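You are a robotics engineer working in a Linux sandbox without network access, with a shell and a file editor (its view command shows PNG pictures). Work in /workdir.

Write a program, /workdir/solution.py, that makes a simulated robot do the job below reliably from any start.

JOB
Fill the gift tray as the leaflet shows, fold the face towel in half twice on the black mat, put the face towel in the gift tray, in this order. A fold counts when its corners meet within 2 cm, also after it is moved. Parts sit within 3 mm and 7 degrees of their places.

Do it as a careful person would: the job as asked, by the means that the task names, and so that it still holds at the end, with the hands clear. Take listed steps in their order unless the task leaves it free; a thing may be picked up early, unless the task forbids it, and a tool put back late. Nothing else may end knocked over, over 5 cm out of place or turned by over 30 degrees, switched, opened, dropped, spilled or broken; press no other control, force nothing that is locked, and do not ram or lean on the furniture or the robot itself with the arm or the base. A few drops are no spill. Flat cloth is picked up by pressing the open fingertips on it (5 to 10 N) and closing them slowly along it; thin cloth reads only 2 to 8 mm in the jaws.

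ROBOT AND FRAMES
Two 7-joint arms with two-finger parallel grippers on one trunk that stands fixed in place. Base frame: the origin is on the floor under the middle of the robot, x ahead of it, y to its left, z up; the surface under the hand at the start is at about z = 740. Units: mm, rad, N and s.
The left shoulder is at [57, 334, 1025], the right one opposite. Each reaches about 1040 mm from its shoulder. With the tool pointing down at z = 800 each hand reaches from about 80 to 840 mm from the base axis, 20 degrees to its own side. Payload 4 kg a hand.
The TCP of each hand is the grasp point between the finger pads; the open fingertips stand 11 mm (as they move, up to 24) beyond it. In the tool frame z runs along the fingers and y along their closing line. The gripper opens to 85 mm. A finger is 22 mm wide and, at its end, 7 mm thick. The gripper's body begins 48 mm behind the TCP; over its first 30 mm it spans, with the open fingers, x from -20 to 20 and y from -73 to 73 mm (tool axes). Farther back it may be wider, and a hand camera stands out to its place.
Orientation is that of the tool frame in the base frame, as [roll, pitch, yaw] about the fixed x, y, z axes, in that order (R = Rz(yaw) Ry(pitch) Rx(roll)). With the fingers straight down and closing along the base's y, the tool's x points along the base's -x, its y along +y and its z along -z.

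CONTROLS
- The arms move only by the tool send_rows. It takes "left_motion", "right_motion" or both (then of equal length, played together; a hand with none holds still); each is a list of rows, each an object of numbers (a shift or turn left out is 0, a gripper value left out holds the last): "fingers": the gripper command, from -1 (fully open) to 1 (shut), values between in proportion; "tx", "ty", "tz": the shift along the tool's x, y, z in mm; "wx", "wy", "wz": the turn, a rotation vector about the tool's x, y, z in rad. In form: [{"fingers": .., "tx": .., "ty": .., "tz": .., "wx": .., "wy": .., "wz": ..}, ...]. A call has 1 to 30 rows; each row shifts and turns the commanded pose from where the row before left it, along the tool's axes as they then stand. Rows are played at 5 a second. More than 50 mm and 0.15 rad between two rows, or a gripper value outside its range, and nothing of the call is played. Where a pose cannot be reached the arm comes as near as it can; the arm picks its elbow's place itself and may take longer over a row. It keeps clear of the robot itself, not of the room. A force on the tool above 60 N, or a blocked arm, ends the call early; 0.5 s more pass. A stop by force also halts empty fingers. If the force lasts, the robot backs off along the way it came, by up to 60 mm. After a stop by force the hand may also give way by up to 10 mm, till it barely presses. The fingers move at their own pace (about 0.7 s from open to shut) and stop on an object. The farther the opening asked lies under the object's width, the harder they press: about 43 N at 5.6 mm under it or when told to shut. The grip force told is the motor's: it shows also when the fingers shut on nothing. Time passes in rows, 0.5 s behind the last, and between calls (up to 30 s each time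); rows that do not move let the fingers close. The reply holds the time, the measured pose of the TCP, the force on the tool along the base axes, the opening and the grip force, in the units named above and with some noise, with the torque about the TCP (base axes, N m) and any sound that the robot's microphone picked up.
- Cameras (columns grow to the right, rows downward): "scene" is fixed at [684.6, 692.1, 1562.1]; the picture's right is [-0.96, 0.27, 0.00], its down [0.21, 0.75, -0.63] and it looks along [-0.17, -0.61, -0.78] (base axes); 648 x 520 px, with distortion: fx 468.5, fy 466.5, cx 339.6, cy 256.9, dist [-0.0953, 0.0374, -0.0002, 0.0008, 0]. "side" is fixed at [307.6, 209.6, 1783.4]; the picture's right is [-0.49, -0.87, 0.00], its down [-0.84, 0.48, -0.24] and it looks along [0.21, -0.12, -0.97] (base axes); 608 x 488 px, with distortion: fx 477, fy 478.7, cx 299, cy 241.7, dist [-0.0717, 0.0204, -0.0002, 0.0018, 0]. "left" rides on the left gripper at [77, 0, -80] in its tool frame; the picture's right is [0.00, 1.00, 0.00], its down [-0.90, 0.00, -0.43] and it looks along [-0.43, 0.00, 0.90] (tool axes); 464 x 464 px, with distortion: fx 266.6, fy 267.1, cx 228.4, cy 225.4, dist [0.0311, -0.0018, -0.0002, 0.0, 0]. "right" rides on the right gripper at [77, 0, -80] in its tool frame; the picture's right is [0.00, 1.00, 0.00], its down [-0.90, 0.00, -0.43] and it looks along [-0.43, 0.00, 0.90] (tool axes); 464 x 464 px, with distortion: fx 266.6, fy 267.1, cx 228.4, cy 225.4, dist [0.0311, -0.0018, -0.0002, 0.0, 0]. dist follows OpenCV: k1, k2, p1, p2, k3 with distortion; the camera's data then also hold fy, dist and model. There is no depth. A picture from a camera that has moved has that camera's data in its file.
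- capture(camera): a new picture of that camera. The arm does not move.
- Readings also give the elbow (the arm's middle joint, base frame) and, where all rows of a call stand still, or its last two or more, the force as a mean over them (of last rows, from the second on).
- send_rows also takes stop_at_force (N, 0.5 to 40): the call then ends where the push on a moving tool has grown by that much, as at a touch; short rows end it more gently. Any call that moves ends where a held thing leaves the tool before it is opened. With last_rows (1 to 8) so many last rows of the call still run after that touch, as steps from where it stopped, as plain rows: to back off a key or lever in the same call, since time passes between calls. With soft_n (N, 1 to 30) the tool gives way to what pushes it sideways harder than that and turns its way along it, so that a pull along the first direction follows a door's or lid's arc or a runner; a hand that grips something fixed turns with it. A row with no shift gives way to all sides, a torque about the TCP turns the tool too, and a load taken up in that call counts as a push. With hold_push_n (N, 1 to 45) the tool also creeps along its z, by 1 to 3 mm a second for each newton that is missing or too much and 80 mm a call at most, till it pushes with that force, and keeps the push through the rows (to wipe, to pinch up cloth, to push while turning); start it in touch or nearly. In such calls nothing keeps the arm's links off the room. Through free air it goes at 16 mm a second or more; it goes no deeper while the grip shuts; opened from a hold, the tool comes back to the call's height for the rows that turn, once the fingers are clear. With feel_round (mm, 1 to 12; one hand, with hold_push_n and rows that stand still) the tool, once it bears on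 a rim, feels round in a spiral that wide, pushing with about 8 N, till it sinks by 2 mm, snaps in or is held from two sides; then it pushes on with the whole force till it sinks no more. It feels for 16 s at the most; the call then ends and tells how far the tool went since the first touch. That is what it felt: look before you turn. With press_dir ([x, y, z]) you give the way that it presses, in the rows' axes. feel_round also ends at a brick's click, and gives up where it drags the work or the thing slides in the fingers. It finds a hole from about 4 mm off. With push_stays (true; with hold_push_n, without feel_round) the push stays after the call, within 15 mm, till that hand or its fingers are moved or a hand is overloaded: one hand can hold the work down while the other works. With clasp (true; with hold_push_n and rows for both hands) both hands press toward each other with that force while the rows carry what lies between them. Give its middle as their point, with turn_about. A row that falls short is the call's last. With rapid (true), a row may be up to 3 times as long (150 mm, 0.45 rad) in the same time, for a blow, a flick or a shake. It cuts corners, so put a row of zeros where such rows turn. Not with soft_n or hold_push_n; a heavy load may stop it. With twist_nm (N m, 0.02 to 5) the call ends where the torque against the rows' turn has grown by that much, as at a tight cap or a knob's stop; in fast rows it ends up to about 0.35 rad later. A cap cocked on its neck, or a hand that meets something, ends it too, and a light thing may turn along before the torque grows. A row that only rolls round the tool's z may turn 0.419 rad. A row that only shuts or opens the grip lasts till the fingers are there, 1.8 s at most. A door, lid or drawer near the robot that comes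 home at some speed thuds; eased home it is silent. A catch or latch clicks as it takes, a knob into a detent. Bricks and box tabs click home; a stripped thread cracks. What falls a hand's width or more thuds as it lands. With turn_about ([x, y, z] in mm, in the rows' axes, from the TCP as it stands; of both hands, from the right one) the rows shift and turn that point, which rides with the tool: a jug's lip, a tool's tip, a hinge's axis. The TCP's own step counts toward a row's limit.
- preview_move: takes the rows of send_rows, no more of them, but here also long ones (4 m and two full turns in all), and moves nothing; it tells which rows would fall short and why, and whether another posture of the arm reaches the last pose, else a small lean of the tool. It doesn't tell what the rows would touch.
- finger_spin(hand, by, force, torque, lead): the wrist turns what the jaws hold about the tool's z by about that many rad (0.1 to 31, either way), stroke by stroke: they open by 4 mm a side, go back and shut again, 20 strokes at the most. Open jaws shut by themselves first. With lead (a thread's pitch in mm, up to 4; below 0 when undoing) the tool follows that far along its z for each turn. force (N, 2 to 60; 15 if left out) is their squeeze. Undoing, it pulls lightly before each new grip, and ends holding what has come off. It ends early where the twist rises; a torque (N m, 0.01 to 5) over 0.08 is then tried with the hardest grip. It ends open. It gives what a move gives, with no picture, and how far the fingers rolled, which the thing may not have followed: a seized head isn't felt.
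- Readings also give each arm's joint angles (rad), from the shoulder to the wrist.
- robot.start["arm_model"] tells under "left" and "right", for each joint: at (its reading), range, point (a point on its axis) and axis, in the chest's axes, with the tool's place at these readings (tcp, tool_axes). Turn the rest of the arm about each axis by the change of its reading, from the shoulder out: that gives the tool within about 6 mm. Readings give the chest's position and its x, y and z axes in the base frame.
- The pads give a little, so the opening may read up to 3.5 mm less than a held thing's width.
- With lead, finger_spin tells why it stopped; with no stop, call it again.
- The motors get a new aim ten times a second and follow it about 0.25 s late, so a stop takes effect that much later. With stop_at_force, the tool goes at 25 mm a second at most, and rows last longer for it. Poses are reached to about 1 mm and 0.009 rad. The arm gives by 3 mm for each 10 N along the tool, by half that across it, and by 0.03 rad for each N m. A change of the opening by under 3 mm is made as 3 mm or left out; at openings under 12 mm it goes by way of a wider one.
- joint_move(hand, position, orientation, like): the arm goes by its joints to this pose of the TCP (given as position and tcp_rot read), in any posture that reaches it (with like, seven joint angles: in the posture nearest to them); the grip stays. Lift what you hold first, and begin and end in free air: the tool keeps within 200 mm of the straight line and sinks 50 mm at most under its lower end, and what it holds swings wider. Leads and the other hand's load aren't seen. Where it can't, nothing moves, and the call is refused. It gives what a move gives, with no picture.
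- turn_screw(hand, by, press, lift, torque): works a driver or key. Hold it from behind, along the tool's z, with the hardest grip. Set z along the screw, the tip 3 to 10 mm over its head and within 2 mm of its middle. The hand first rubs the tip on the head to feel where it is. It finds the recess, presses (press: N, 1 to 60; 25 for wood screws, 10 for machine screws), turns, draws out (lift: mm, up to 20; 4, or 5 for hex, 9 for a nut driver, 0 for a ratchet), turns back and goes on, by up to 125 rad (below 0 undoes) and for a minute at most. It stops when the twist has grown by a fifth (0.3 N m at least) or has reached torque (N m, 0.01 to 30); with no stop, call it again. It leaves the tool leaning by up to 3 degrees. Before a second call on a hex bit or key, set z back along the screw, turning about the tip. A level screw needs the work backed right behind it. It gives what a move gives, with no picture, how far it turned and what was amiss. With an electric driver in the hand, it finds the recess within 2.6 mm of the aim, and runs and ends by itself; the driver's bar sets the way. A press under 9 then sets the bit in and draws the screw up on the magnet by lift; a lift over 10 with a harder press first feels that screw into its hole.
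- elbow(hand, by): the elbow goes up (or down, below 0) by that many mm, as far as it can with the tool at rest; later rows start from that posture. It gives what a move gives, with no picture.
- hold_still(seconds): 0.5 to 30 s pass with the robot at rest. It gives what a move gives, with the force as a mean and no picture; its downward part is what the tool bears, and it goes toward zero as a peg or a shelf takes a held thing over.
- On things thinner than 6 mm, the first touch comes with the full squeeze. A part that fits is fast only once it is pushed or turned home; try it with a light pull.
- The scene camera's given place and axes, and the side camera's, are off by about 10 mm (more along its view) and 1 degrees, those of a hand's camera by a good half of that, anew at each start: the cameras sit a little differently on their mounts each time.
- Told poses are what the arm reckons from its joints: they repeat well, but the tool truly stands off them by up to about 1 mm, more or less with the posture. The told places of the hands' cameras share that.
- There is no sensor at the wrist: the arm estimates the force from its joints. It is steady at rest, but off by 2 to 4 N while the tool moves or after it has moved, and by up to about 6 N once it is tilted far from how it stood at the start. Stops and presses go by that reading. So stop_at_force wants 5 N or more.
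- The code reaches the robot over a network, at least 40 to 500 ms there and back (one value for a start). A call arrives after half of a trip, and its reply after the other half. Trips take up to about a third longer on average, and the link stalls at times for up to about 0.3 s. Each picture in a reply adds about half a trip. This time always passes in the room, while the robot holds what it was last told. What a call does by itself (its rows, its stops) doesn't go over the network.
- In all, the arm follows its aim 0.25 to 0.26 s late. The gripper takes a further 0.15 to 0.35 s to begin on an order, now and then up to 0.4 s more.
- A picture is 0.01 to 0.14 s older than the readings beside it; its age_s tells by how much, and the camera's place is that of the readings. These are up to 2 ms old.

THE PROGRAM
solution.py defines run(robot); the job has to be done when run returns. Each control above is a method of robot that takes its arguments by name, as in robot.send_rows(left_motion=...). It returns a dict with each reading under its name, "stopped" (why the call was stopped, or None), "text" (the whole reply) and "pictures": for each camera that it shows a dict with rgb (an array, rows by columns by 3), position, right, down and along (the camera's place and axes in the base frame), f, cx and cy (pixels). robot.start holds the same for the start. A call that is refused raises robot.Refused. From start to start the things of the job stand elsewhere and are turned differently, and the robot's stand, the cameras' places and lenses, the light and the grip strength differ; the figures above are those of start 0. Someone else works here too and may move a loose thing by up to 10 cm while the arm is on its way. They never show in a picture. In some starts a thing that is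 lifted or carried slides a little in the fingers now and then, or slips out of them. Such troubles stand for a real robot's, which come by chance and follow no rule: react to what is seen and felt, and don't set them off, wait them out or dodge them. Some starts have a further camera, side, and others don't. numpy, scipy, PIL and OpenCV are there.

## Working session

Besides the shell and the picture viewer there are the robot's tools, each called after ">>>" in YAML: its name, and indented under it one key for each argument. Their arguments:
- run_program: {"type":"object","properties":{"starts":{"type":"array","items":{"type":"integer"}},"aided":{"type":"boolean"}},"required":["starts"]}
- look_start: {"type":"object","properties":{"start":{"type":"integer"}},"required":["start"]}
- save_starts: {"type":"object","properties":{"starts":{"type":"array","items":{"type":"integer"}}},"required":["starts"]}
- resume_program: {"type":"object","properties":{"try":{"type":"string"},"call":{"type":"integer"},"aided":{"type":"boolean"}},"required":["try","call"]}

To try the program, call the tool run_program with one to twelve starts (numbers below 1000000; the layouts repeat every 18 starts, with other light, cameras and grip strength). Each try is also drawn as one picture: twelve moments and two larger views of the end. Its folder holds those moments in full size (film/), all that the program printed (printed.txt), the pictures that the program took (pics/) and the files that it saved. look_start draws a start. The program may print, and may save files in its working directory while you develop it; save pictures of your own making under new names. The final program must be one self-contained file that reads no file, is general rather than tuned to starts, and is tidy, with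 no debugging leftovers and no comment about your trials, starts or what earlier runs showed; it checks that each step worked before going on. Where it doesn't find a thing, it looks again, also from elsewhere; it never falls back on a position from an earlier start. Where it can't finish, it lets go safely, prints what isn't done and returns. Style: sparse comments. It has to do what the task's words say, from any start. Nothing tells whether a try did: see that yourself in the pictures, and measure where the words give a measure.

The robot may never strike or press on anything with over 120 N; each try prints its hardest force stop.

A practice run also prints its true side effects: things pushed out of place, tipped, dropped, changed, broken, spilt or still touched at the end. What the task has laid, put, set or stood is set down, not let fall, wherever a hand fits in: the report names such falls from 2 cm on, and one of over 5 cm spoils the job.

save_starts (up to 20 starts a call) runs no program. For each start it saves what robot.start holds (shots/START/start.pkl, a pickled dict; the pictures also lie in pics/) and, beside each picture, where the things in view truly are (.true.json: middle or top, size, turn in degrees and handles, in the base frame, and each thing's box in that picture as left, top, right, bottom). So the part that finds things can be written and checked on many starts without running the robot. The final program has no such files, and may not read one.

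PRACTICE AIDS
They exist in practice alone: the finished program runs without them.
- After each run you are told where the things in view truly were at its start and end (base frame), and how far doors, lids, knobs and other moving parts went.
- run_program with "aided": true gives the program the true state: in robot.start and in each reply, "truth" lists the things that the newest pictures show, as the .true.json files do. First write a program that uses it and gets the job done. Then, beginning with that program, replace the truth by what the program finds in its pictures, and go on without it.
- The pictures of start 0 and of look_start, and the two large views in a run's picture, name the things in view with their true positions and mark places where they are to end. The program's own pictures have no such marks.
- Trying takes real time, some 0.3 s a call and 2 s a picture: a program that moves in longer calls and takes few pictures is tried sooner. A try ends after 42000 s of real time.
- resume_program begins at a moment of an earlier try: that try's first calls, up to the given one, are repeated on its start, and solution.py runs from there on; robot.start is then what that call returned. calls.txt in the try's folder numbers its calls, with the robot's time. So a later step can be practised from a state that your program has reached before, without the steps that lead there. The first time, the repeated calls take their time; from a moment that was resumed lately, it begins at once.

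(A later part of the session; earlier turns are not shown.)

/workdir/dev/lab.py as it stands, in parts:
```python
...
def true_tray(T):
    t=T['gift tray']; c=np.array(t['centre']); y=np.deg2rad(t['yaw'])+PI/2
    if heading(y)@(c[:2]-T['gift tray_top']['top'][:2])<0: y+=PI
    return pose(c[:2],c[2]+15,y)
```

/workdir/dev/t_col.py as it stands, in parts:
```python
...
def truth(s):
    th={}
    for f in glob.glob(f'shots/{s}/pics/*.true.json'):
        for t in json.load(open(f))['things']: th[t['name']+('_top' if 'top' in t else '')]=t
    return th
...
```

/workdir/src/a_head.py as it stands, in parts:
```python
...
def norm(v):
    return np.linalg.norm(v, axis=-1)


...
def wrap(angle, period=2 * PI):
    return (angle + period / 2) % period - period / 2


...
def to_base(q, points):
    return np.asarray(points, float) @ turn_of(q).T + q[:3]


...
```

```bash
cd /workdir && cat src/c_things.py dev/lab.py dev/t_find.py dev/sheet.py
```

```text
# ---------------------------------------------------------------- things

@dataclass(frozen=True)
class Part:
    """A gift. Its frame has the origin in the middle of its foot and z along its height."""
    name: str
    profile: tuple      # (height, radius) from foot to top
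    tint: tuple         # hue from, hue to, least saturation
    coloured: tuple     # heights between which it has that tint
    hold_from: float    # height of the fingertips on it
    pocket_y: float
    pocket: tuple       # diameter, or length and width
    box: tuple = None   # length and width, if it is not round

    @property
    def height(self):
        return self.profile[-1][0]

    @property
    def radius(self):
        return max(r for _, r in self.profile)

    def gap(self, q, points):
        """Distance of points from its surface."""
        local = to_local(q, points)
        if self.box:
            side = box_gap(np.zeros(6), self.box, local[..., :2])
        else:
            side = norm(local[..., :2]) - self.radius
        ends = np.abs(local[..., 2] - self.height / 2) - self.height / 2
        return np.hypot(np.maximum(side, 0), np.maximum(ends, 0)) + np.minimum(np.maximum(side, ends), 0)

    def section(self, z):
        if self.box:
            return rectangle(self.box, step=7, inset=2)
        return circle(2 * np.interp(z, *np.transpose(self.profile)), count=20)

    def skin(self):
        """Points of its surface, their normals, and whether they have its tint."""
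        points, normals = [], []
        for z in np.arange(3, self.height, 5.5):
            xy, normal = self.section(z)
            points.append(flat(xy, z))
            normals.append(flat(normal))
        for (z, up), share in product(((0, -1), (self.height, 1)), (0.25, 0.5, 0.7, 0.88)):
            xy = self.section(z)[0] * share
            points.append(flat(xy, z))
            normals.append(flat(xy * 0, up))
        points = np.vstack(points)
        return points, np.vstack(normals), (points[:, 2] >= self.coloured[0]) & (points[:, 2] <= self.coloured[1])

    def silhouette(self, view, q):
        """Points, tangents and outward directions of its contour in a view."""
        eye = to_local(q, view.eye)
        up = np.array([0.0, 0.0, 1.0])
        pieces, rings = [], []
        for z, radius in self.profile:
            xy, normal = rectangle(self.box, step=4, inset=0.5) if self.box else circle(2 * radius, count=36)
            rings.append(flat(xy, z))
            pieces.append((rings[-1], flat(across(normal)), flat(normal)))
        for (z0, r0), (z1, r1) in zip(self.profile, self.profile[1:]):
            share = np.linspace(0.1, 0.9, int((z1 - z0) / 3) + 1)[:, None]
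            if self.box:
                feet = [np.multiply(self.box, signs) / 2 for signs in product((1, -1), repeat=2)]
            else:
                graze = np.arccos(min(r0 / max(norm(eye[:2]), 1e-3), 1))
                feet = [r0 * heading(angle_of(eye) + side * graze) for side in (1, -1)]
            for foot in feet:
                low, high = np.r_[foot, z0], np.r_[foot * r1 / r0, z1]
                line = low + share * (high - low)
                pieces.append((line, line * 0 + unit(high - low), line * 0 + flat(unit(foot))))
        points, tangents, outward = (np.vstack(column) for column in zip(*pieces))
        outward = outward + 0.3 * up * np.sign(points[:, 2:] - self.height / 2)
        outward = unit(np.cross(tangents, points - eye)) * np.sign(
            np.sum(np.cross(tangents, points - eye) * outward, 1))[:, None]
        filled = np.zeros(4 * np.array(view.val.shape), np.uint8)
        for pair in zip(rings, rings[1:]):
            corners = np.round(4 * view.project(to_base(q, np.vstack(pair)))).astype(np.int32)
            cv2.fillConvexPoly(filled, cv2.convexHull(corners), 1)
        free = sample(filled, 4 * view.project(to_base(q, points + 0.7 * outward))) == 0
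        return points[free], tangents[free], outward[free]


PARTS = (
    Part("face cream jar", ((0, 21), (32, 21), (33, 21.5), (43, 21.4)), (255, 320, 0.15), (32, 44),
         29, 66.7, (42.8,)),
    Part("lip balm", ((0, 8.9), (66.3, 8.9)), (335, 373, 0.25), (0, 67), 36, 22.4, (18.7,)),
    Part("wrapped soap", ((0, 25), (50, 25)), (85, 155, 0.12), (0, 50), 29, -8.45, (51.1, 21.6), box=(50, 20)),
    Part("roll-on perfume", ((0, 11), (56, 11), (57, 10.6), (79.5, 10.6)), (214, 250, 0.25), (0, 56),
         42, -39.8, (22.8,)),
    Part("serum bottle", ((0, 14), (49, 14), (57, 9), (70, 8.7), (71, 5.5), (86, 5)), (8, 39, 0.45), (0, 57),
         30, -74.65, (28.8,)),
)


def match_scores(views, part, q, shifts):
    """How well the part's colour fits at q moved by each of the shifts; NaN where no view shows it."""
    points, normals, coloured = part.skin()
    turn = turn_of(q)
    total, weights = np.zeros(len(shifts)), np.zeros(len(shifts))
    for view in views:
        placed = to_base(q, points)
        facing = np.maximum(np.sum(normals @ turn.T * unit(view.eye - placed), 1) - 0.1, 0)
        shown = facing > 0
        if not view.sees(placed[shown]).any():
            continue
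        rim, _, outward = part.silhouette(view, q)
        around = to_base(q, rim + 4.5 * outward)[::2]
        uv = view.project(np.vstack([placed[shown], around]) + flat(shifts)[:, None])
        tint, clear = sample(view.tint(*part.tint), uv), sample(view.clear, uv)
        count, inner = shown.sum(), facing[shown] * coloured[shown]
        bare = facing[shown] * ~coloured[shown]
        mean = [np.sum(tint[:, span] * clear[:, span] * w, 1) / (np.sum(clear[:, span] * w, 1) + least)
                for span, w, least in ((np.s_[:count], inner, 1), (np.s_[:count], bare, 10), (np.s_[count:], 1, 1))]
        weight = band(clear[:, :count].mean(1), 0.7, 9, 0.4) / norm(view.eye - q[:3])
        total += weight * (mean[0] - 0.4 * mean[1] - 1.2 * mean[2])
        weights += weight
    return np.where(weights > 0, total / np.maximum(weights, 1e-9), np.nan)


def best_shift(views, part, q, reach, step):
    steps = np.arange(-reach, reach + 0.1, step)
    shifts = np.array(list(product(steps, steps)))
    scores = np.nan_to_num(match_scores(views, part, q, shifts), nan=-1)
    return scores.max(), q + np.r_[shifts[scores.argmax()], 0, 0, 0, 0]


def blob_places(views, part):
    """Rough places of the patches of a part's colour that are about its size."""
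    places = []
    for view in views:
        mask = ((view.tint(*part.tint) > 0.5) & (view.clear > 0)).astype(np.uint8)
        _, _, stats, centres = cv2.connectedComponentsWithStats(
            cv2.morphologyEx(mask, cv2.MORPH_CLOSE, np.ones((3, 3))))
        for area, centre in zip(stats[1:, cv2.CC_STAT_AREA], centres[1:]):
            place = view.on_plane(centre, TABLE_Z + np.mean(part.coloured))[0]
            size = area * ((place - view.eye) @ view.axes[2] / view.lens[0, 0]) ** 2
            if area > 8 and 0.06 < size / (2 * part.radius * part.height) < 2.2:
                places.append((size, place[:2]))
    kept = []
    for _, xy in sorted(places, key=lambda item: -item[0]):
        if all(norm(xy - other) > 12 for other in kept):
            kept.append(xy)
    return kept


def fit_part(views, part, q, spread=(5, 5, 0.01, 0.2, 1e-4, 1e-4), reaches=(4, 2.5, 2)):
    def outline(view, at):
        yield (view.rgb, *part.silhouette(view, at))

    return fit_outline(views, outline, q, spread, reaches)


def find_mat(views):
    grid = Grid((150, -450), (950, 550), 5)
    val, seen = grid.plan(views, lambda view: view.val / np.percentile(view.val[view.clear > 0], 85), MAT_Z)
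    sat, _ = grid.plan(views, lambda view: view.sat, MAT_Z)
    likeness = np.clip((0.6 - val) / 0.12, -1, 1) * seen * (sat < 0.25)
    score, xy, yaw = find_rectangle(grid, likeness.astype(np.float32), MAT_SIZE, np.arange(-0.3, 0.31, 0.05))
    return pose(xy, MAT_Z, yaw) if score > 0.4 else None


def mat_outline(view, q):
    points, normals = rectangle(MAT_SIZE, step=8)
    bare = np.max([sample(view.sat, view.project(to_base(q, flat(points + normals * out)))) for out in (-12, 12)], 0)
    points, normals = points[bare < 0.2], normals[bare < 0.2]
    yield view.val, flat(points), flat(across(normals)), flat(normals)


def tray_outline(filled):
    """The tray's edges for fit_outline, without the pockets of the parts in `filled`."""
    def outline(view, q):
        eye = to_local(q, view.eye)[:2]
        shapes = []
        for size, centre, image in ((TRAY_SIZE, (0, 0), view.rgb), (BAY_SIZE, (BAY_X, 0), view.val)):
            points, normals = rectangle(size, centre, step=10)
            far = np.sum((points - eye) * normals, 1) > 10
            shapes.append((image, points[far], normals[far]))
        for part in PARTS:
            centre = (POCKET_X, part.pocket_y)
            if part not in filled:
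                shapes.append((view.val, *(rectangle(part.pocket, centre, step=4) if part.box
                                           else circle(part.pocket[0], centre))))
        for image, points, normals in shapes:
            yield image, flat(points), flat(across(normals)), flat(normals)

    return outline


def find_tray(views, filled):
    grid = Grid((150, -750), (950, 300), 4)
    top = TABLE_Z + TRAY_HEIGHT
    wood, seen = grid.plan(views, lambda view: view.tint(20, 50, 0.2, 0.2) * band(view.sat, -9, 0.62, 0.1), top - 8)
    score, xy, yaw = find_rectangle(grid, ((2 * wood - 1) * seen).astype(np.float32), TRAY_SIZE,
                                    np.arange(0, PI, 0.05))
    if score < 0.5:
        return None
    fits = [fit_outline(views, tray_outline(filled), pose(xy, top + 1, yaw + flip),
                        (10, 10, 3, 0.05, 0.003, 0.003), (8, 5, 3, 2)) for flip in (0, PI)]
    return max(fits, key=lambda fit: fit[1])[0]
import glob,json,os,pickle,sys,time
for _f in sorted(glob.glob('/workdir/src/*.py')): exec(open(_f).read())
np.set_printoptions(precision=2,suppress=True,linewidth=200)
def pic(f):
    p=json.load(open(f[:-4]+'.json')); p['rgb']=cv2.imread(f)[...,::-1].copy(); return p
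def views(run,side,mount,sel=None,**k):
    fs=[f for f in sorted(glob.glob(f'{run}/pics/*_{side}.png')) if not os.path.basename(f).startswith('000')]
    return [View(pic(f),mount,**k) for f in (fs if sel is None else [fs[i] for i in sel])]
def bgr(v): return (np.clip(v.rgb[...,::-1],0,1)*255).astype(np.uint8)
def sheet(ims,cols,name='a'):
    h=max(i.shape[0] for i in ims); w=max(i.shape[1] for i in ims)
    ims=[cv2.copyMakeBorder(i if i.ndim==3 else cv2.cvtColor(i,8),0,h-i.shape[0],0,w-i.shape[1],0) for i in ims]
    while len(ims)%cols: ims.append(np.zeros_like(ims[0]))
    cv2.imwrite(f'/workdir/view/{name}.png',np.vstack([np.hstack(ims[i:i+cols]) for i in range(0,len(ims),cols)]))
def true_tray(T):
    t=T['gift tray']; c=np.array(t['centre']); y=np.deg2rad(t['yaw'])+PI/2
    if heading(y)@(c[:2]-T['gift tray_top']['top'][:2])<0: y+=PI
    return pose(c[:2],c[2]+15,y)
exec(open('/workdir/dev/lab.py').read())
for run in sorted(glob.glob('runs/006_*')):
    T=json.load(open(run+'/truth.json')); ml=np.zeros(6); mr=np.zeros(6); L=views(run,'left',ml); Rv=views(run,'right',mr)
    t=time.time(); mat=find_mat([L[0],Rv[0]]); tray=find_tray([Rv[0]],()); d=tray-true_tray(T)
    print(run,'mat',mat[:2]-T['black mat_top']['top'][:2],mat[3],'tray',d[:3],np.rad2deg(wrap(d[3])).round(1),round(time.time()-t,1))
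    mat,sh=fit_outline([L[i] for i in (0,1,3,4)],mat_outline,mat,[10,10,0.1,0.05,1e-4,1e-4],(10,6,4,2,2),[6,6,6,.012,.012,.012])
    for k,part in enumerate(PARTS):
        t=time.time(); vs=L[:5]; res=[]; c=np.array(T[part.name]['centre'][:2])
        for xy in blob_places(vs,part):
            if not(mat[0]-240<xy[0]<mat[0]+380 and mat[1]-250<xy[1]<mat[1]+420): continue
            res.append(max((best_shift(vs,part,pose(xy,740,y),15,3) for y in (np.arange(0,PI,PI/8) if part.box else [0])),key=lambda r:r[0]))
        res.sort(key=lambda r:-r[0]); s,q=res[0]
        wrong=[r for r in res if norm(r[1][:2]-c)>15]
        q2,sh=fit_part([v for v in L[5:] if v.sees(q[:3]+[0,0,40]) and norm(v.eye-q[:3])<400],part,q)
        print(f'   {part.name:16s} n={len(res)} score {s:.2f} err {q[:2]-c} next {wrong[0][0] if wrong else 0:.2f} fit {q2[:2]-c} {sh:.2f}',np.rad2deg(wrap(q2[3]-np.deg2rad(T[part.name]['yaw'])-PI/2,PI)).round(1) if part.box else '',round(time.time()-t,1))
import sys,glob,cv2,numpy as np,os
# sheet.py RUNGLOB cols size [patterns...]
runs=sorted(sum([glob.glob(f'/workdir/runs/{r}*') for r in sys.argv[1].split(',')],[]))
cols=int(sys.argv[2]); size=int(sys.argv[3]); pats=sys.argv[4:] or ['*']
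fs=[]
for run in runs:
  for p in pats:
    if p.startswith('@'): fs+=sorted(glob.glob(f'{run}/{p[1:]}'))
    elif p.startswith('~'):
        a,b,c=p[1:].split(':'); fs+=[f for f in sorted(glob.glob(f'{run}/pics/*{c}.png'))][int(a) if a else None:int(b) if b else None]
    elif ':' in p:
        a,b,*c=p.split(':'); fs+=[f for f in sorted(glob.glob(f'{run}/pics/*{c[0] if c else ""}.png')) if int(a)<=int(os.path.basename(f).split('_')[0])<=int(b)]
    else: fs+=[f for f in sorted(glob.glob(f'{run}/pics/{p}.png')) if not os.path.basename(f).startswith('000')]
ims=[]
for f in fs:
    im=cv2.imread(f)
    if f.endswith(('_left.png','_right.png')): im=cv2.rotate(im,cv2.ROTATE_180)
    k=size/max(im.shape[:2]); im=cv2.resize(im,None,fx=k,fy=k,interpolation=cv2.INTER_AREA if k<1 else cv2.INTER_CUBIC)
    o=np.zeros((size,size,3),np.uint8); o[:im.shape[0],:im.shape[1]]=im[:size,:size]
    cv2.putText(o,'s'+f.split('_start')[1].split('/')[0]+' '+os.path.basename(f)[:-4],(3,14),0,0.5,(0,0,255),1,cv2.LINE_AA); ims.append(o)
while len(ims)%cols: ims.append(np.zeros_like(ims[0]))
cv2.imwrite('/workdir/view/a.png',np.vstack([np.hstack(ims[i:i+cols]) for i in range(0,len(ims),cols)]))
print(len(runs),'runs',len(fs),'pictures')
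```

```bash
cd /workdir && cat dev/base.py dev/exp.py dev/mk.sh
```

```text
import numpy as np
import cv2
from scipy.spatial.transform import Rotation as Rot

TABLE = 740.0
SIDES = ("left", "right")
KEYS = ("tx", "ty", "tz", "wx", "wy", "wz")
SIGN = {"left": 1, "right": -1}
PI = np.pi


def unit(v):
    v = np.asarray(v, float)
    return v / (np.linalg.norm(v) + 1e-12)


def pose(xy, z, yaw, tilt=(0, 0)):
    return np.array([xy[0], xy[1], z, yaw, tilt[0], tilt[1]], float)


def axes(q):
    return (Rot.from_rotvec([q[5], -q[4], 0]) * Rot.from_euler("yz", [PI, q[3]])).as_matrix()


def jaw(width):
    return float(np.clip(1 - width / 42.5, -1, 1))


def wrist_reach(s, q):
    return np.linalg.norm(q[:3] - 309.5 * axes(q)[:, 2] - [60, 330 * SIGN[s], 1025])


def reachable(s, q):
    q = np.array(q, float)
    out = unit(q[:2] - [60, 330 * SIGN[s]])
    for _ in range(40):
        if wrist_reach(s, q) < 705:
            break
        q[4:] += 0.02 * out
    return q


class Arms:
    def __init__(self, robot):
        self.robot = robot
        self.last = robot.start
        self.aim = {}
        for s in SIDES:
            j7 = self.last[s + "_joint angles"][6]
            self.aim[s] = np.array([0, 0, 0, SIGN[s] * (2.7 - j7), 0, 0])
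            self.sync(s)

    def measured(self, s):
        R = Rot.from_euler("xyz", self.last[s + "_tcp_rot"]).as_matrix()
        z = R[:, 2]
        tilt = unit(z[:2]) * np.arccos(np.clip(-z[2], -1, 1))
        x = Rot.from_rotvec([-tilt[1], tilt[0], 0]).apply(R[:, 0])
        near = self.aim[s][3]
        yaw = near + (np.arctan2(-x[1], -x[0]) - near + PI) % (2 * PI) - PI
        return np.r_[self.last[s + "_position"], yaw, tilt]

    def sync(self, s):
        self.aim[s] = self.measured(s)

    def play(self, paths, widths=None, **kw):
        n = len(next(iter(paths.values())))
        for i in range(0, n, 30):
            args = {}
            for s, path in paths.items():
                rows = []
                for k in range(i, min(n, i + 30)):
                    q, R0 = path[k], axes(self.aim[s])
                    step = (*(R0.T @ (q[:3] - self.aim[s][:3])), *Rot.from_matrix(R0.T @ axes(q)).as_rotvec())
                    rows.append(dict(zip(KEYS, map(float, step))))
                    if widths and s in widths:
                        rows[-1]["fingers"] = jaw(np.broadcast_to(widths[s], n)[k])
                    self.aim[s] = np.array(q, float)
                args[s + "_motion"] = rows
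            self.last = self.robot.send_rows(**args, **kw)
            extra = [l[:230] for l in self.last['text'].split('\n') if not l.startswith(('t:','left_','right_','chest','left joints','right joints','stopped in'))]
            if extra: print('TEXT',self.last['t'],extra)
            short = [s for s in paths if np.linalg.norm(self.measured(s)[:3] - self.aim[s][:3]) > 8]
            if short and not self.last['stopped']: print('SHORT',[(s,self.measured(s).round(2),self.aim[s].round(2)) for s in short])
            if self.last["stopped"] or short or 'hold_push_n' in kw:
                for s in paths:
                    self.sync(s)
            if self.last["stopped"] or short:
                if self.last['stopped'] and 'as was asked' not in self.last['stopped']: print('STOP', self.last["stopped"][:150])
                break
        return self.last

    def go(self, goals, widths=None, step=40, n=1, rest=0, **kw):
        goals = {s: reachable(s, g) for s, g in goals.items()}
        for s, g in goals.items():
            d = g - self.aim[s]
            n = int(max(n, np.ceil(np.linalg.norm(d[:3]) / step), np.ceil((abs(d[3]) + np.linalg.norm(d[4:])) / 0.12)))
        return self.play({s: [reachable(s, self.aim[s] + (g - self.aim[s]) * min(k / n, 1)) for k in range(1, n + rest + 1)] for s, g in goals.items()}, widths, **kw)

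    def grip(self, widths, n=1, **kw):
        ramps = {s: np.linspace(self.last[s + '_grip_width'], w, n + 1)[1:] for s, w in widths.items()}
        return self.play({s: [self.aim[s]] * n for s in widths}, ramps, **kw)

import time
V=lambda *a: np.array(a,float)
def towel(r):
    for t in r.get('truth',[]):
        if t['name']=='face towel': return t
def st(a,s,tag=''):
    r=a.last
    print(f"{tag} t={r['t']} {s} p={r[s+'_position']} rot={r[s+'_tcp_rot']} F={r[s+'_ft_force']} w={r[s+'_grip_width']} gf={r[s+'_grip_force']} wall={time.time()-T0:.0f}")
def tw(a,tag='',cam='scene'):
    r=a.robot.capture(camera=cam); t=towel(r)
    if t is None: print(tag,'no towel'); return
    c=np.array(t['own_corners'])
    print(tag,'TOWEL',c.astype(int).tolist(),t['lies_open'],'top',t['top_z'],'sides',np.round(np.linalg.norm(c-np.roll(c,-1,0),axis=1)).tolist())
    return c
T0=time.time()
def yaw_for(s,close_dir,near=None):
    y=(np.arctan2(close_dir[1],close_dir[0])-PI/2)
    c=[y+k*PI for k in range(-4,5)]
    c=[v for v in c if -0.15<SIGN[s]*v<5.2]
    near=SIGN[s]*0.8 if near is None else near
    return min(c,key=lambda v:abs(v-near))
def pinch(a,tg,w=36,F=7,n=5):
    a.go({s:pose(p,830,y) for s,(p,y) in tg.items()},{s:w for s in tg})
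    a.go({s:pose(p,776,y) for s,(p,y) in tg.items()},step=25)
    for s in tg:
        a.go({s:a.aim[s]-[0,0,16,0,0,0]},step=4,stop_at_force=5); st(a,s,'touch')
        a.grip({s:0},n=n,hold_push_n=F); st(a,s,'pinch')
        a.aim[s][4:]=0
def top(a,s,xy,z=1020,tag='',yaw=0):
    a.go({s:pose(xy,z,yaw)},{s:85}); return tw(a,tag,cam=s)
def outline(a,s,z=747):
    v=View(a.robot.capture(camera=s)['pictures'][s])
    hsv=cv2.cvtColor(cv2.GaussianBlur(v.rgb,(0,0),0.7).astype(np.float32)/255,cv2.COLOR_RGB2HSV)
    m=((hsv[...,0]>40)&(hsv[...,0]<70)&(hsv[...,1]>0.28)&(hsv[...,2]>0.3)).astype(np.uint8)
    m=cv2.morphologyEx(m,cv2.MORPH_OPEN,np.ones((2,2)))
    c=max(cv2.findContours(m,cv2.RETR_EXTERNAL,cv2.CHAIN_APPROX_NONE)[0],key=cv2.contourArea)[:,0]
    return v.on_plane(c,z)[:,:2]
def corner_dir(P,i,r=35):
    near=P[np.linalg.norm(P-P[i],axis=1)<r]
    return unit(near.mean(0)-P[i])
def perp(u): return V(-u[1],u[0])
def status(a,tag):
    print(tag,a.last['t'],[(s,np.round(a.measured(s)[:3]).tolist(),a.last[s+'_grip_width'],a.last[s+'_grip_force'],a.last[s+'_ft_force']) for s in SIDES])
#!/bin/bash
cd /workdir; cat dev/base.py dev/vis.py dev/exp.py - > solution.py
```

```bash
cd /workdir && cat solution.py | sed -n '/^def run/,$p'; python dev/sheet.py 006_start0 5 380 '*left' '*right'; cat runs/006_start0/calls.txt | head -50
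```

```text
def run(robot):
    a = Arms(robot)
    T={t['name']+('_top' if 'top' in t else ''):t for t in robot.start['truth']}
    import json; json.dump(T,open('truth.json','w'))
    mx,my=T['black mat_top']['top'][:2]
    def both(l,r):
        g={}
        if l is not None: g['left']=l
        if r is not None: g['right']=r
        a.go(g,rest=1,step=45)
        for s in g: robot.capture(camera=s)
    a.go({s:a.aim[s]*[1,1,0,1,1,1]+[0,0,1100,0,0,0] for s in SIDES})
    both(pose((430,200),1130,0),pose((430,-230),1130,0))
    tc=V(*T['gift tray']['centre'][:2]); ty=np.deg2rad(T['gift tray']['yaw']); u=V(-np.sin(ty),np.cos(ty))
    if u@(tc-T['gift tray_top']['top'][:2])<0: u=-u
    pk=tc+u*118
    def over(xy,z,yaw,back=0): return pose(V(*xy)-back*V(np.cos(yaw),np.sin(yaw)),z,yaw)
    y1=yaw_for('right',u,-1.2)
    both(over((mx-60,my+230),1060,0),over(tc,1000,0,10))
    both(over((mx+170,my+230),1060,0),over(pk,900,y1,0))
    both(over((mx+60,my+200),1060,PI/2),over(pk,960,y1-PI/2,0))
    both(over((mx,my+200),1060,PI),over(pk,900,y1-PI,0))
    for n,yaw in zip(('face cream jar','lip balm','wrapped soap','roll-on perfume','serum bottle'),(2.4,1.8,1.2,0.6,0)):
        p=V(*T[n]['centre'][:2])
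        both(over(p,940,yaw,0),None)
1 runs 15 pictures
1 1.1 s send_rows
2 3.0 s send_rows
3 3.4 s capture
4 4.0 s capture
5 6.5 s send_rows
6 6.9 s capture
7 7.5 s capture
8 10.0 s send_rows
9 10.4 s capture
10 11.0 s capture
11 15.3 s send_rows
12 15.7 s capture
13 16.2 s capture
14 20.4 s send_rows
15 20.7 s capture
16 21.3 s capture
17 24.0 s send_rows
18 24.4 s capture
19 27.1 s send_rows
20 27.5 s capture
21 30.0 s send_rows
22 30.4 s capture
23 33.3 s send_rows
24 33.7 s capture
25 36.2 s send_rows
26 36.6 s capture
```

View /workdir/view/a.png

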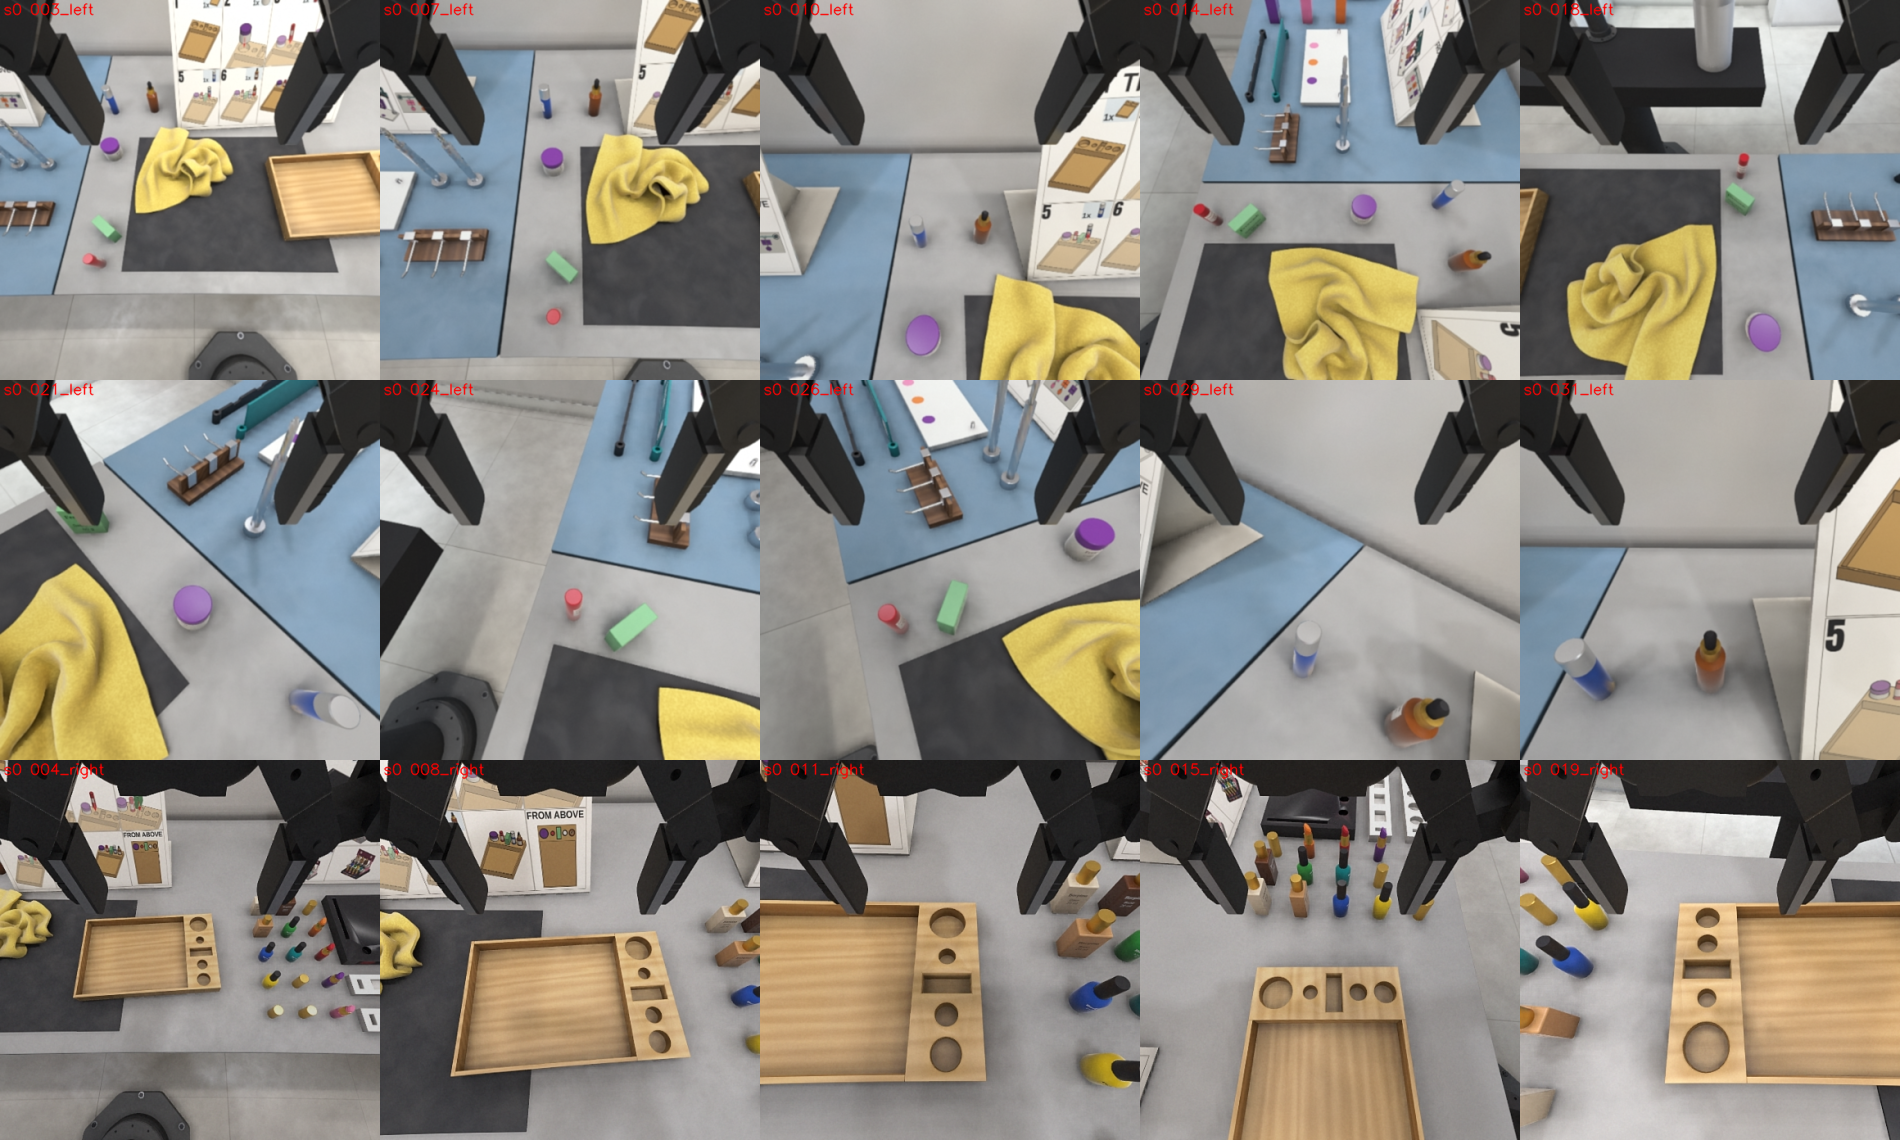

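View /workdir/start0/pics/000_side.png

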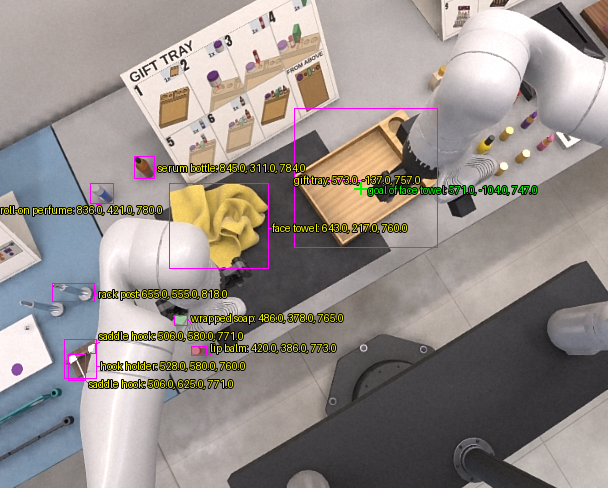

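```bash
cd /workdir && python -c "
import pickle,numpy as np,json
for s in (0,5,11):
    d=pickle.load(open(f'shots/{s}/start.pkl','rb'))
    if s==0:
        print(list(d)); 
        for side in ('left','right'):
            m=d['arm_model'][side]; print(side, m if not isinstance(m,dict) else {k:v for k,v in m.items()})
    for side in ('left','right'): print(s,side,d[side+'_position'],d[side+'_tcp_rot'],d[side+'_joint angles'])
T=json.load(open('runs/006_start0/truth.json'))
for k in ('gift tray','gift tray_top','wrapped soap','lip balm','face towel'): print(T.get(k))
print(list(T))
"; cat runs/006_start0/pics/003_left.json
```

```text
['stopped', 'text', 't', 'left_position', 'left_tcp_rot', 'left_ft_force', 'left_torque', 'left_grip_width', 'left_grip_force', 'left_joint angles', 'left_elbow', 'right_position', 'right_tcp_rot', 'right_ft_force', 'right_torque', 'right_grip_width', 'right_grip_force', 'right_joint angles', 'right_elbow', 'chest position', 'chest axes', 'pictures', 'arm_model']
left {'at': [-0.67509, 0.52814, -1.22836, 1.61129, 0.50719, 1.36485, 2.52636], 'range': [[-3.05433, 3.05433], [-2.19911, 2.19911], [-3.05433, 3.05433], [0.03491, 2.53073], [-3.05433, 3.05433], [-2.04204, 2.04204], [-3.05433, 3.05433]], 'point': [[60.0, 330.0, -128.4], [56.6, 334.2, 0.0], [135.4, 405.4, 181.7], [215.5, 466.8, 366.4], [379.2, 343.8, 326.9], [463.7, 283.7, 305.3], [463.7, 283.6, 137.8]], 'axis': [[0.0, 0.0, -1.0], [-0.625, 0.7807, 0.0], [0.3934, 0.315, 0.8637], [0.4252, 0.7706, -0.4747], [0.7985, -0.5663, -0.2041], [0.5787, 0.8156, 0.001], [0.0008, 0.0006, -1.0]], 'slides': [False, False, False, False, False, False, False], 'tcp': [463.8, 283.7, -4.2], 'tool_axes': [[-1.0, 0.0019, -0.0008], [0.0019, 1.0, 0.0006], [0.0008, 0.0006, -1.0]]}
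right {'at': [0.40265, 0.392, -0.26372, 1.26484, 0.10001, 1.49679, 2.48692], 'range': [[-3.05433, 3.05433], [-2.19911, 2.19911], [-3.05433, 3.05433], [0.03491, 2.53073], [-3.05433, 3.05433], [-2.04204, 2.04204], [-3.05433, 3.05433]], 'point': [[60.0, -330.0, -128.4], [62.1, -334.9, 0.0], [138.5, -309.3, 194.4], [208.7, -272.8, 389.5], [369.7, -141.2, 374.8], [453.4, -76.7, 367.1], [453.4, -76.5, 199.6]], 'axis': [[0.0, 0.0, 1.0], [-0.3918, 0.92, 0.0], [-0.3514, -0.1497, -0.9242], [-0.6, 0.7938, 0.0996], [-0.7912, -0.6072, 0.0733], [-0.6088, 0.7933, 0.0001], [-0.0004, -0.0004, 1.0]], 'slides': [False, False, False, False, False, False, False], 'tcp': [453.5, -76.4, 57.6], 'tool_axes': [[-1.0, 0.0, -0.0004], [0.0, 1.0, 0.0004], [0.0004, 0.0004, -1.0]]}
0 left [463.6, 283.6, 1020.7] [3.141, 0.0, 3.14] [-0.675, 0.529, -1.229, 1.611, 0.508, 1.365, 2.525]
0 right [453.4, -76.3, 1082.4] [3.142, 0.0, -3.141] [0.403, 0.393, -0.264, 1.265, 0.099, 1.497, 2.487]
5 left [372.2, 682.7, 1036.9] [3.14, 0.0, 3.141] [-0.709, 0.398, 0.213, 1.389, -0.082, 1.361, -2.218]
5 right [509.2, -188.5, 1031.3] [3.14, 0.0, 3.142] [-0.223, 0.548, -0.895, 1.375, 0.422, 1.415, 2.48]
11 left [502.8, 205.4, 1013.0] [3.141, 0.0, -3.142] [-0.178, 0.48, -0.705, 1.461, 0.314, 1.314, 2.592]
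11 right [495.1, -224.6, 1018.1] [3.14, 0.002, -3.142] [-0.433, 0.593, -1.133, 1.485, 0.539, 1.401, 2.419]
{'name': 'gift tray', 'centre': [573.0, -137.0, 757.0], 'size': [192.0, 306.0, 30.0], 'yaw': -176.0, 'tilt': 1, 'foot_top_z': [740.0, 773.0]}
{'name': 'gift tray', 'top': [571.0, -104.0, 747.0], 'size': [178.0, 226.0], 'yaw': 4.0}
{'name': 'wrapped soap', 'centre': [486.0, 378.0, 765.0], 'size': [20.0, 50.0, 50.0], 'yaw': -40.0, 'tilt': 0, 'foot_top_z': [740.0, 790.0]}
{'name': 'lip balm', 'centre': [420.0, 386.0, 773.0], 'size': [18.0, 18.0, 67.0], 'yaw': 75.0, 'tilt': 0, 'foot_top_z': [740.0, 807.0]}
{'name': 'face towel', 'centre': [643.0, 217.0, 760.0], 'corners': [[575.0, 163.0, 745.0], [678.0, 120.0, 761.0], [777.0, 289.0, 743.0], [529.0, 328.0, 745.0]], 'top_z': 814.0, 'own_corners': [[579.0, 207.0, 745.0], [629.0, 109.0, 747.0], [777.0, 289.0, 743.0], [529.0, 328.0, 745.0]], 'lies_open': 0.41}
['gift tray', 'face cream jar', 'serum bottle', 'wrapped soap', 'lip balm', 'roll-on perfume', 'face towel', 'black mat_top', 'gift tray_top', 'saddle hook', 'rack post', 'hook holder']
{"position": [353.8, 200.8, 1209.8], "right": [0.0013, 1.0, -0.0014], "down": [0.9024, -0.0006, 0.431], "along": [0.431, -0.0019, -0.9024], "f": 266.6, "cx": 228.4, "cy": 225.4, "fy": 267.1, "dist": [0.0311, -0.0018, -0.0002, 0.0, 0], "model": "radial", "age_s": 0.109}
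```

```bash
cd /workdir && cat > dev/t_lay.py <<'E'
exec(open('/workdir/dev/lab.py').read())
def truth(s):
    T={}
    for f in sorted(glob.glob(f'shots/{s}/**/*.true.json',recursive=True)):
        d=json.load(open(f)); d=d if isinstance(d,list) else d.get('things',d)
        for t in d: T[t['name']+('_top' if 'top' in t else '')]=t
    return T
if __name__=='__main__':
  for s in range(18):
    T=truth(s)
    try:
        tr=true_tray(T); m=np.array(T['black mat_top']['top'][:2])
        P=to_base(tr,[[POCKET_X,p.pocket_y,0] for p in PARTS])[:,:2]
        print(s,'mat',m,'tray-m',tr[:2]-m,'yaw',round(np.rad2deg(wrap(tr[3]))),'reach',norm(P-[60,-330]).round()[[0,4]],'maxx-m',round(P[:,0].max()-m[0]),'towel-m',np.array(T['face towel']['centre'][:2])-m,'parts-m',[tuple((np.array(T[p.name]['centre'][:2])-m).astype(int).tolist()) if p.name in T else None for p in PARTS])
    except Exception as e: print(s,'?',e)
E
python dev/t_lay.py; python - <<'E'
import cv2
a=cv2.imread('/workdir/runs/006_start0/pics/004_right.png'); a=cv2.rotate(a,cv2.ROTATE_180)
b=cv2.imread('/workdir/runs/006_start0/pics/003_left.png'); b=cv2.rotate(b,cv2.ROTATE_180)
c=cv2.imread('/workdir/runs/006_start0/pics/008_right.png'); c=cv2.rotate(c,cv2.ROTATE_180)
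import numpy as np
cv2.imwrite('/workdir/view/a.png',np.hstack([cv2.resize(x,None,fx=4,fy=4,interpolation=cv2.INTER_CUBIC) for x in (b[:170,200:380],c[20:190,100:280])]))
E
```

```text
0 mat [575. 130.] tray-m [  -2. -267.] yaw -86 reach [593. 452.] maxx-m 73 towel-m [68. 87.] parts-m [(114, 271), (-155, 256), (-89, 248), (261, 291), (270, 181)]
1 mat [575. -20.] tray-m [  52. -372.] yaw -3 reach [688. 696.] maxx-m 173 towel-m [-30.  32.] parts-m [(37, 252), (-56, 226), (153, 244), (182, 187), (223, 282)]
2 mat [425. -20.] tray-m [  15. -254.] yaw 22 reach [492. 518.] maxx-m 152 towel-m [-6. 66.] parts-m [(-167, 246), (270, 163), (61, 266), (259, 236), (185, 108)]
3 mat [525. 130.] tray-m [  -3. -230.] yaw -94 reach [531. 397.] maxx-m 55 towel-m [17. 97.] parts-m [(25, 237), (-33, 309), (-114, 263), (135, 258), (184, 33)]
4 mat [575. 130.] tray-m [  18. -391.] yaw 176 reach [411. 447.] maxx-m -94 towel-m [30. 26.] parts-m [(154, 264), (-1, 240), (-116, 257), (44, 253), (-49, 247)]
5 mat [575.  80.] tray-m [   5. -285.] yaw -161 reach [431. 415.] maxx-m -85 towel-m [-29.  70.] parts-m [(-91, 328), (-29, 252), (28, 274), (103, 305), (127, 254)]
6 mat [525.  80.] tray-m [  17. -306.] yaw 169 reach [359. 430.] maxx-m -84 towel-m [-5.  1.] parts-m [(37, 287), (95, 230), (-113, 274), (150, 298), (-60, 283)]
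7 mat [525. -20.] tray-m [  22. -255.] yaw 133 reach [370. 500.] maxx-m -4 towel-m [61. 27.] parts-m [(-182, 110), (-179, 279), (-71, 281), (15, 232), (77, 257)]
8 mat [425. -20.] tray-m [  14. -312.] yaw -17 reach [512. 482.] maxx-m 146 towel-m [15. 65.] parts-m [(-45, 289), (23, 266), (143, 286), (-122, 229), (191, 140)]
9 mat [425.  30.] tray-m [  18. -332.] yaw 177 reach [264. 290.] maxx-m -96 towel-m [ 6. 75.] parts-m [(10, 239), (-86, 275), (-191, 13), (161, 293), (-184, 291)]
10 mat [525.  80.] tray-m [   2. -315.] yaw -75 reach [562. 427.] maxx-m 97 towel-m [-6. 66.] parts-m [(-116, 310), (-29, 272), (-170, 231), (182, 207), (90, 271)]
11 mat [575.  30.] tray-m [  10. -268.] yaw 78 reach [532. 651.] maxx-m 108 towel-m [ 3. 91.] parts-m [(165, 274), (-185, 222), (-98, 263), (99, 257), (47, 242)]
12 mat [425. -20.] tray-m [ -25. -248.] yaw -81 reach [427. 292.] maxx-m 59 towel-m [-11.  68.] parts-m [(60, 328), (248, 184), (3, 243), (-70, 265), (-127, 240)]
13 mat [575. 130.] tray-m [  -7. -279.] yaw -49 reach [650. 531.] maxx-m 121 towel-m [-5. 66.] parts-m [(-41, 274), (159, 261), (110, 304), (96, 236), (263, 283)]
14 mat [425.  80.] tray-m [  29. -267.] yaw -127 reach [376. 280.] maxx-m 11 towel-m [ 6. 93.] parts-m [(348, 192), (12, 260), (89, 282), (-143, 272), (226, 272)]
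15 mat [475. -20.] tray-m [ -11. -321.] yaw -127 reach [413. 280.] maxx-m -29 towel-m [-66.  66.] parts-m [(253, 246), (-26, 235), (-125, 256), (190, 157), (40, 243)]
16 mat [575.  30.] tray-m [  -5. -258.] yaw 29 reach [620. 656.] maxx-m 134 towel-m [-59.  99.] parts-m [(19, 292), (256, 91), (-117, 230), (183, 261), (-64, 274)]
17 mat [525.  80.] tray-m [  15. -288.] yaw 115 reach [421. 562.] maxx-m 33 towel-m [-49.  51.] parts-m [(77, 286), (-93, 292), (-181, 271), (-96, 251), (-42, 230)]
```

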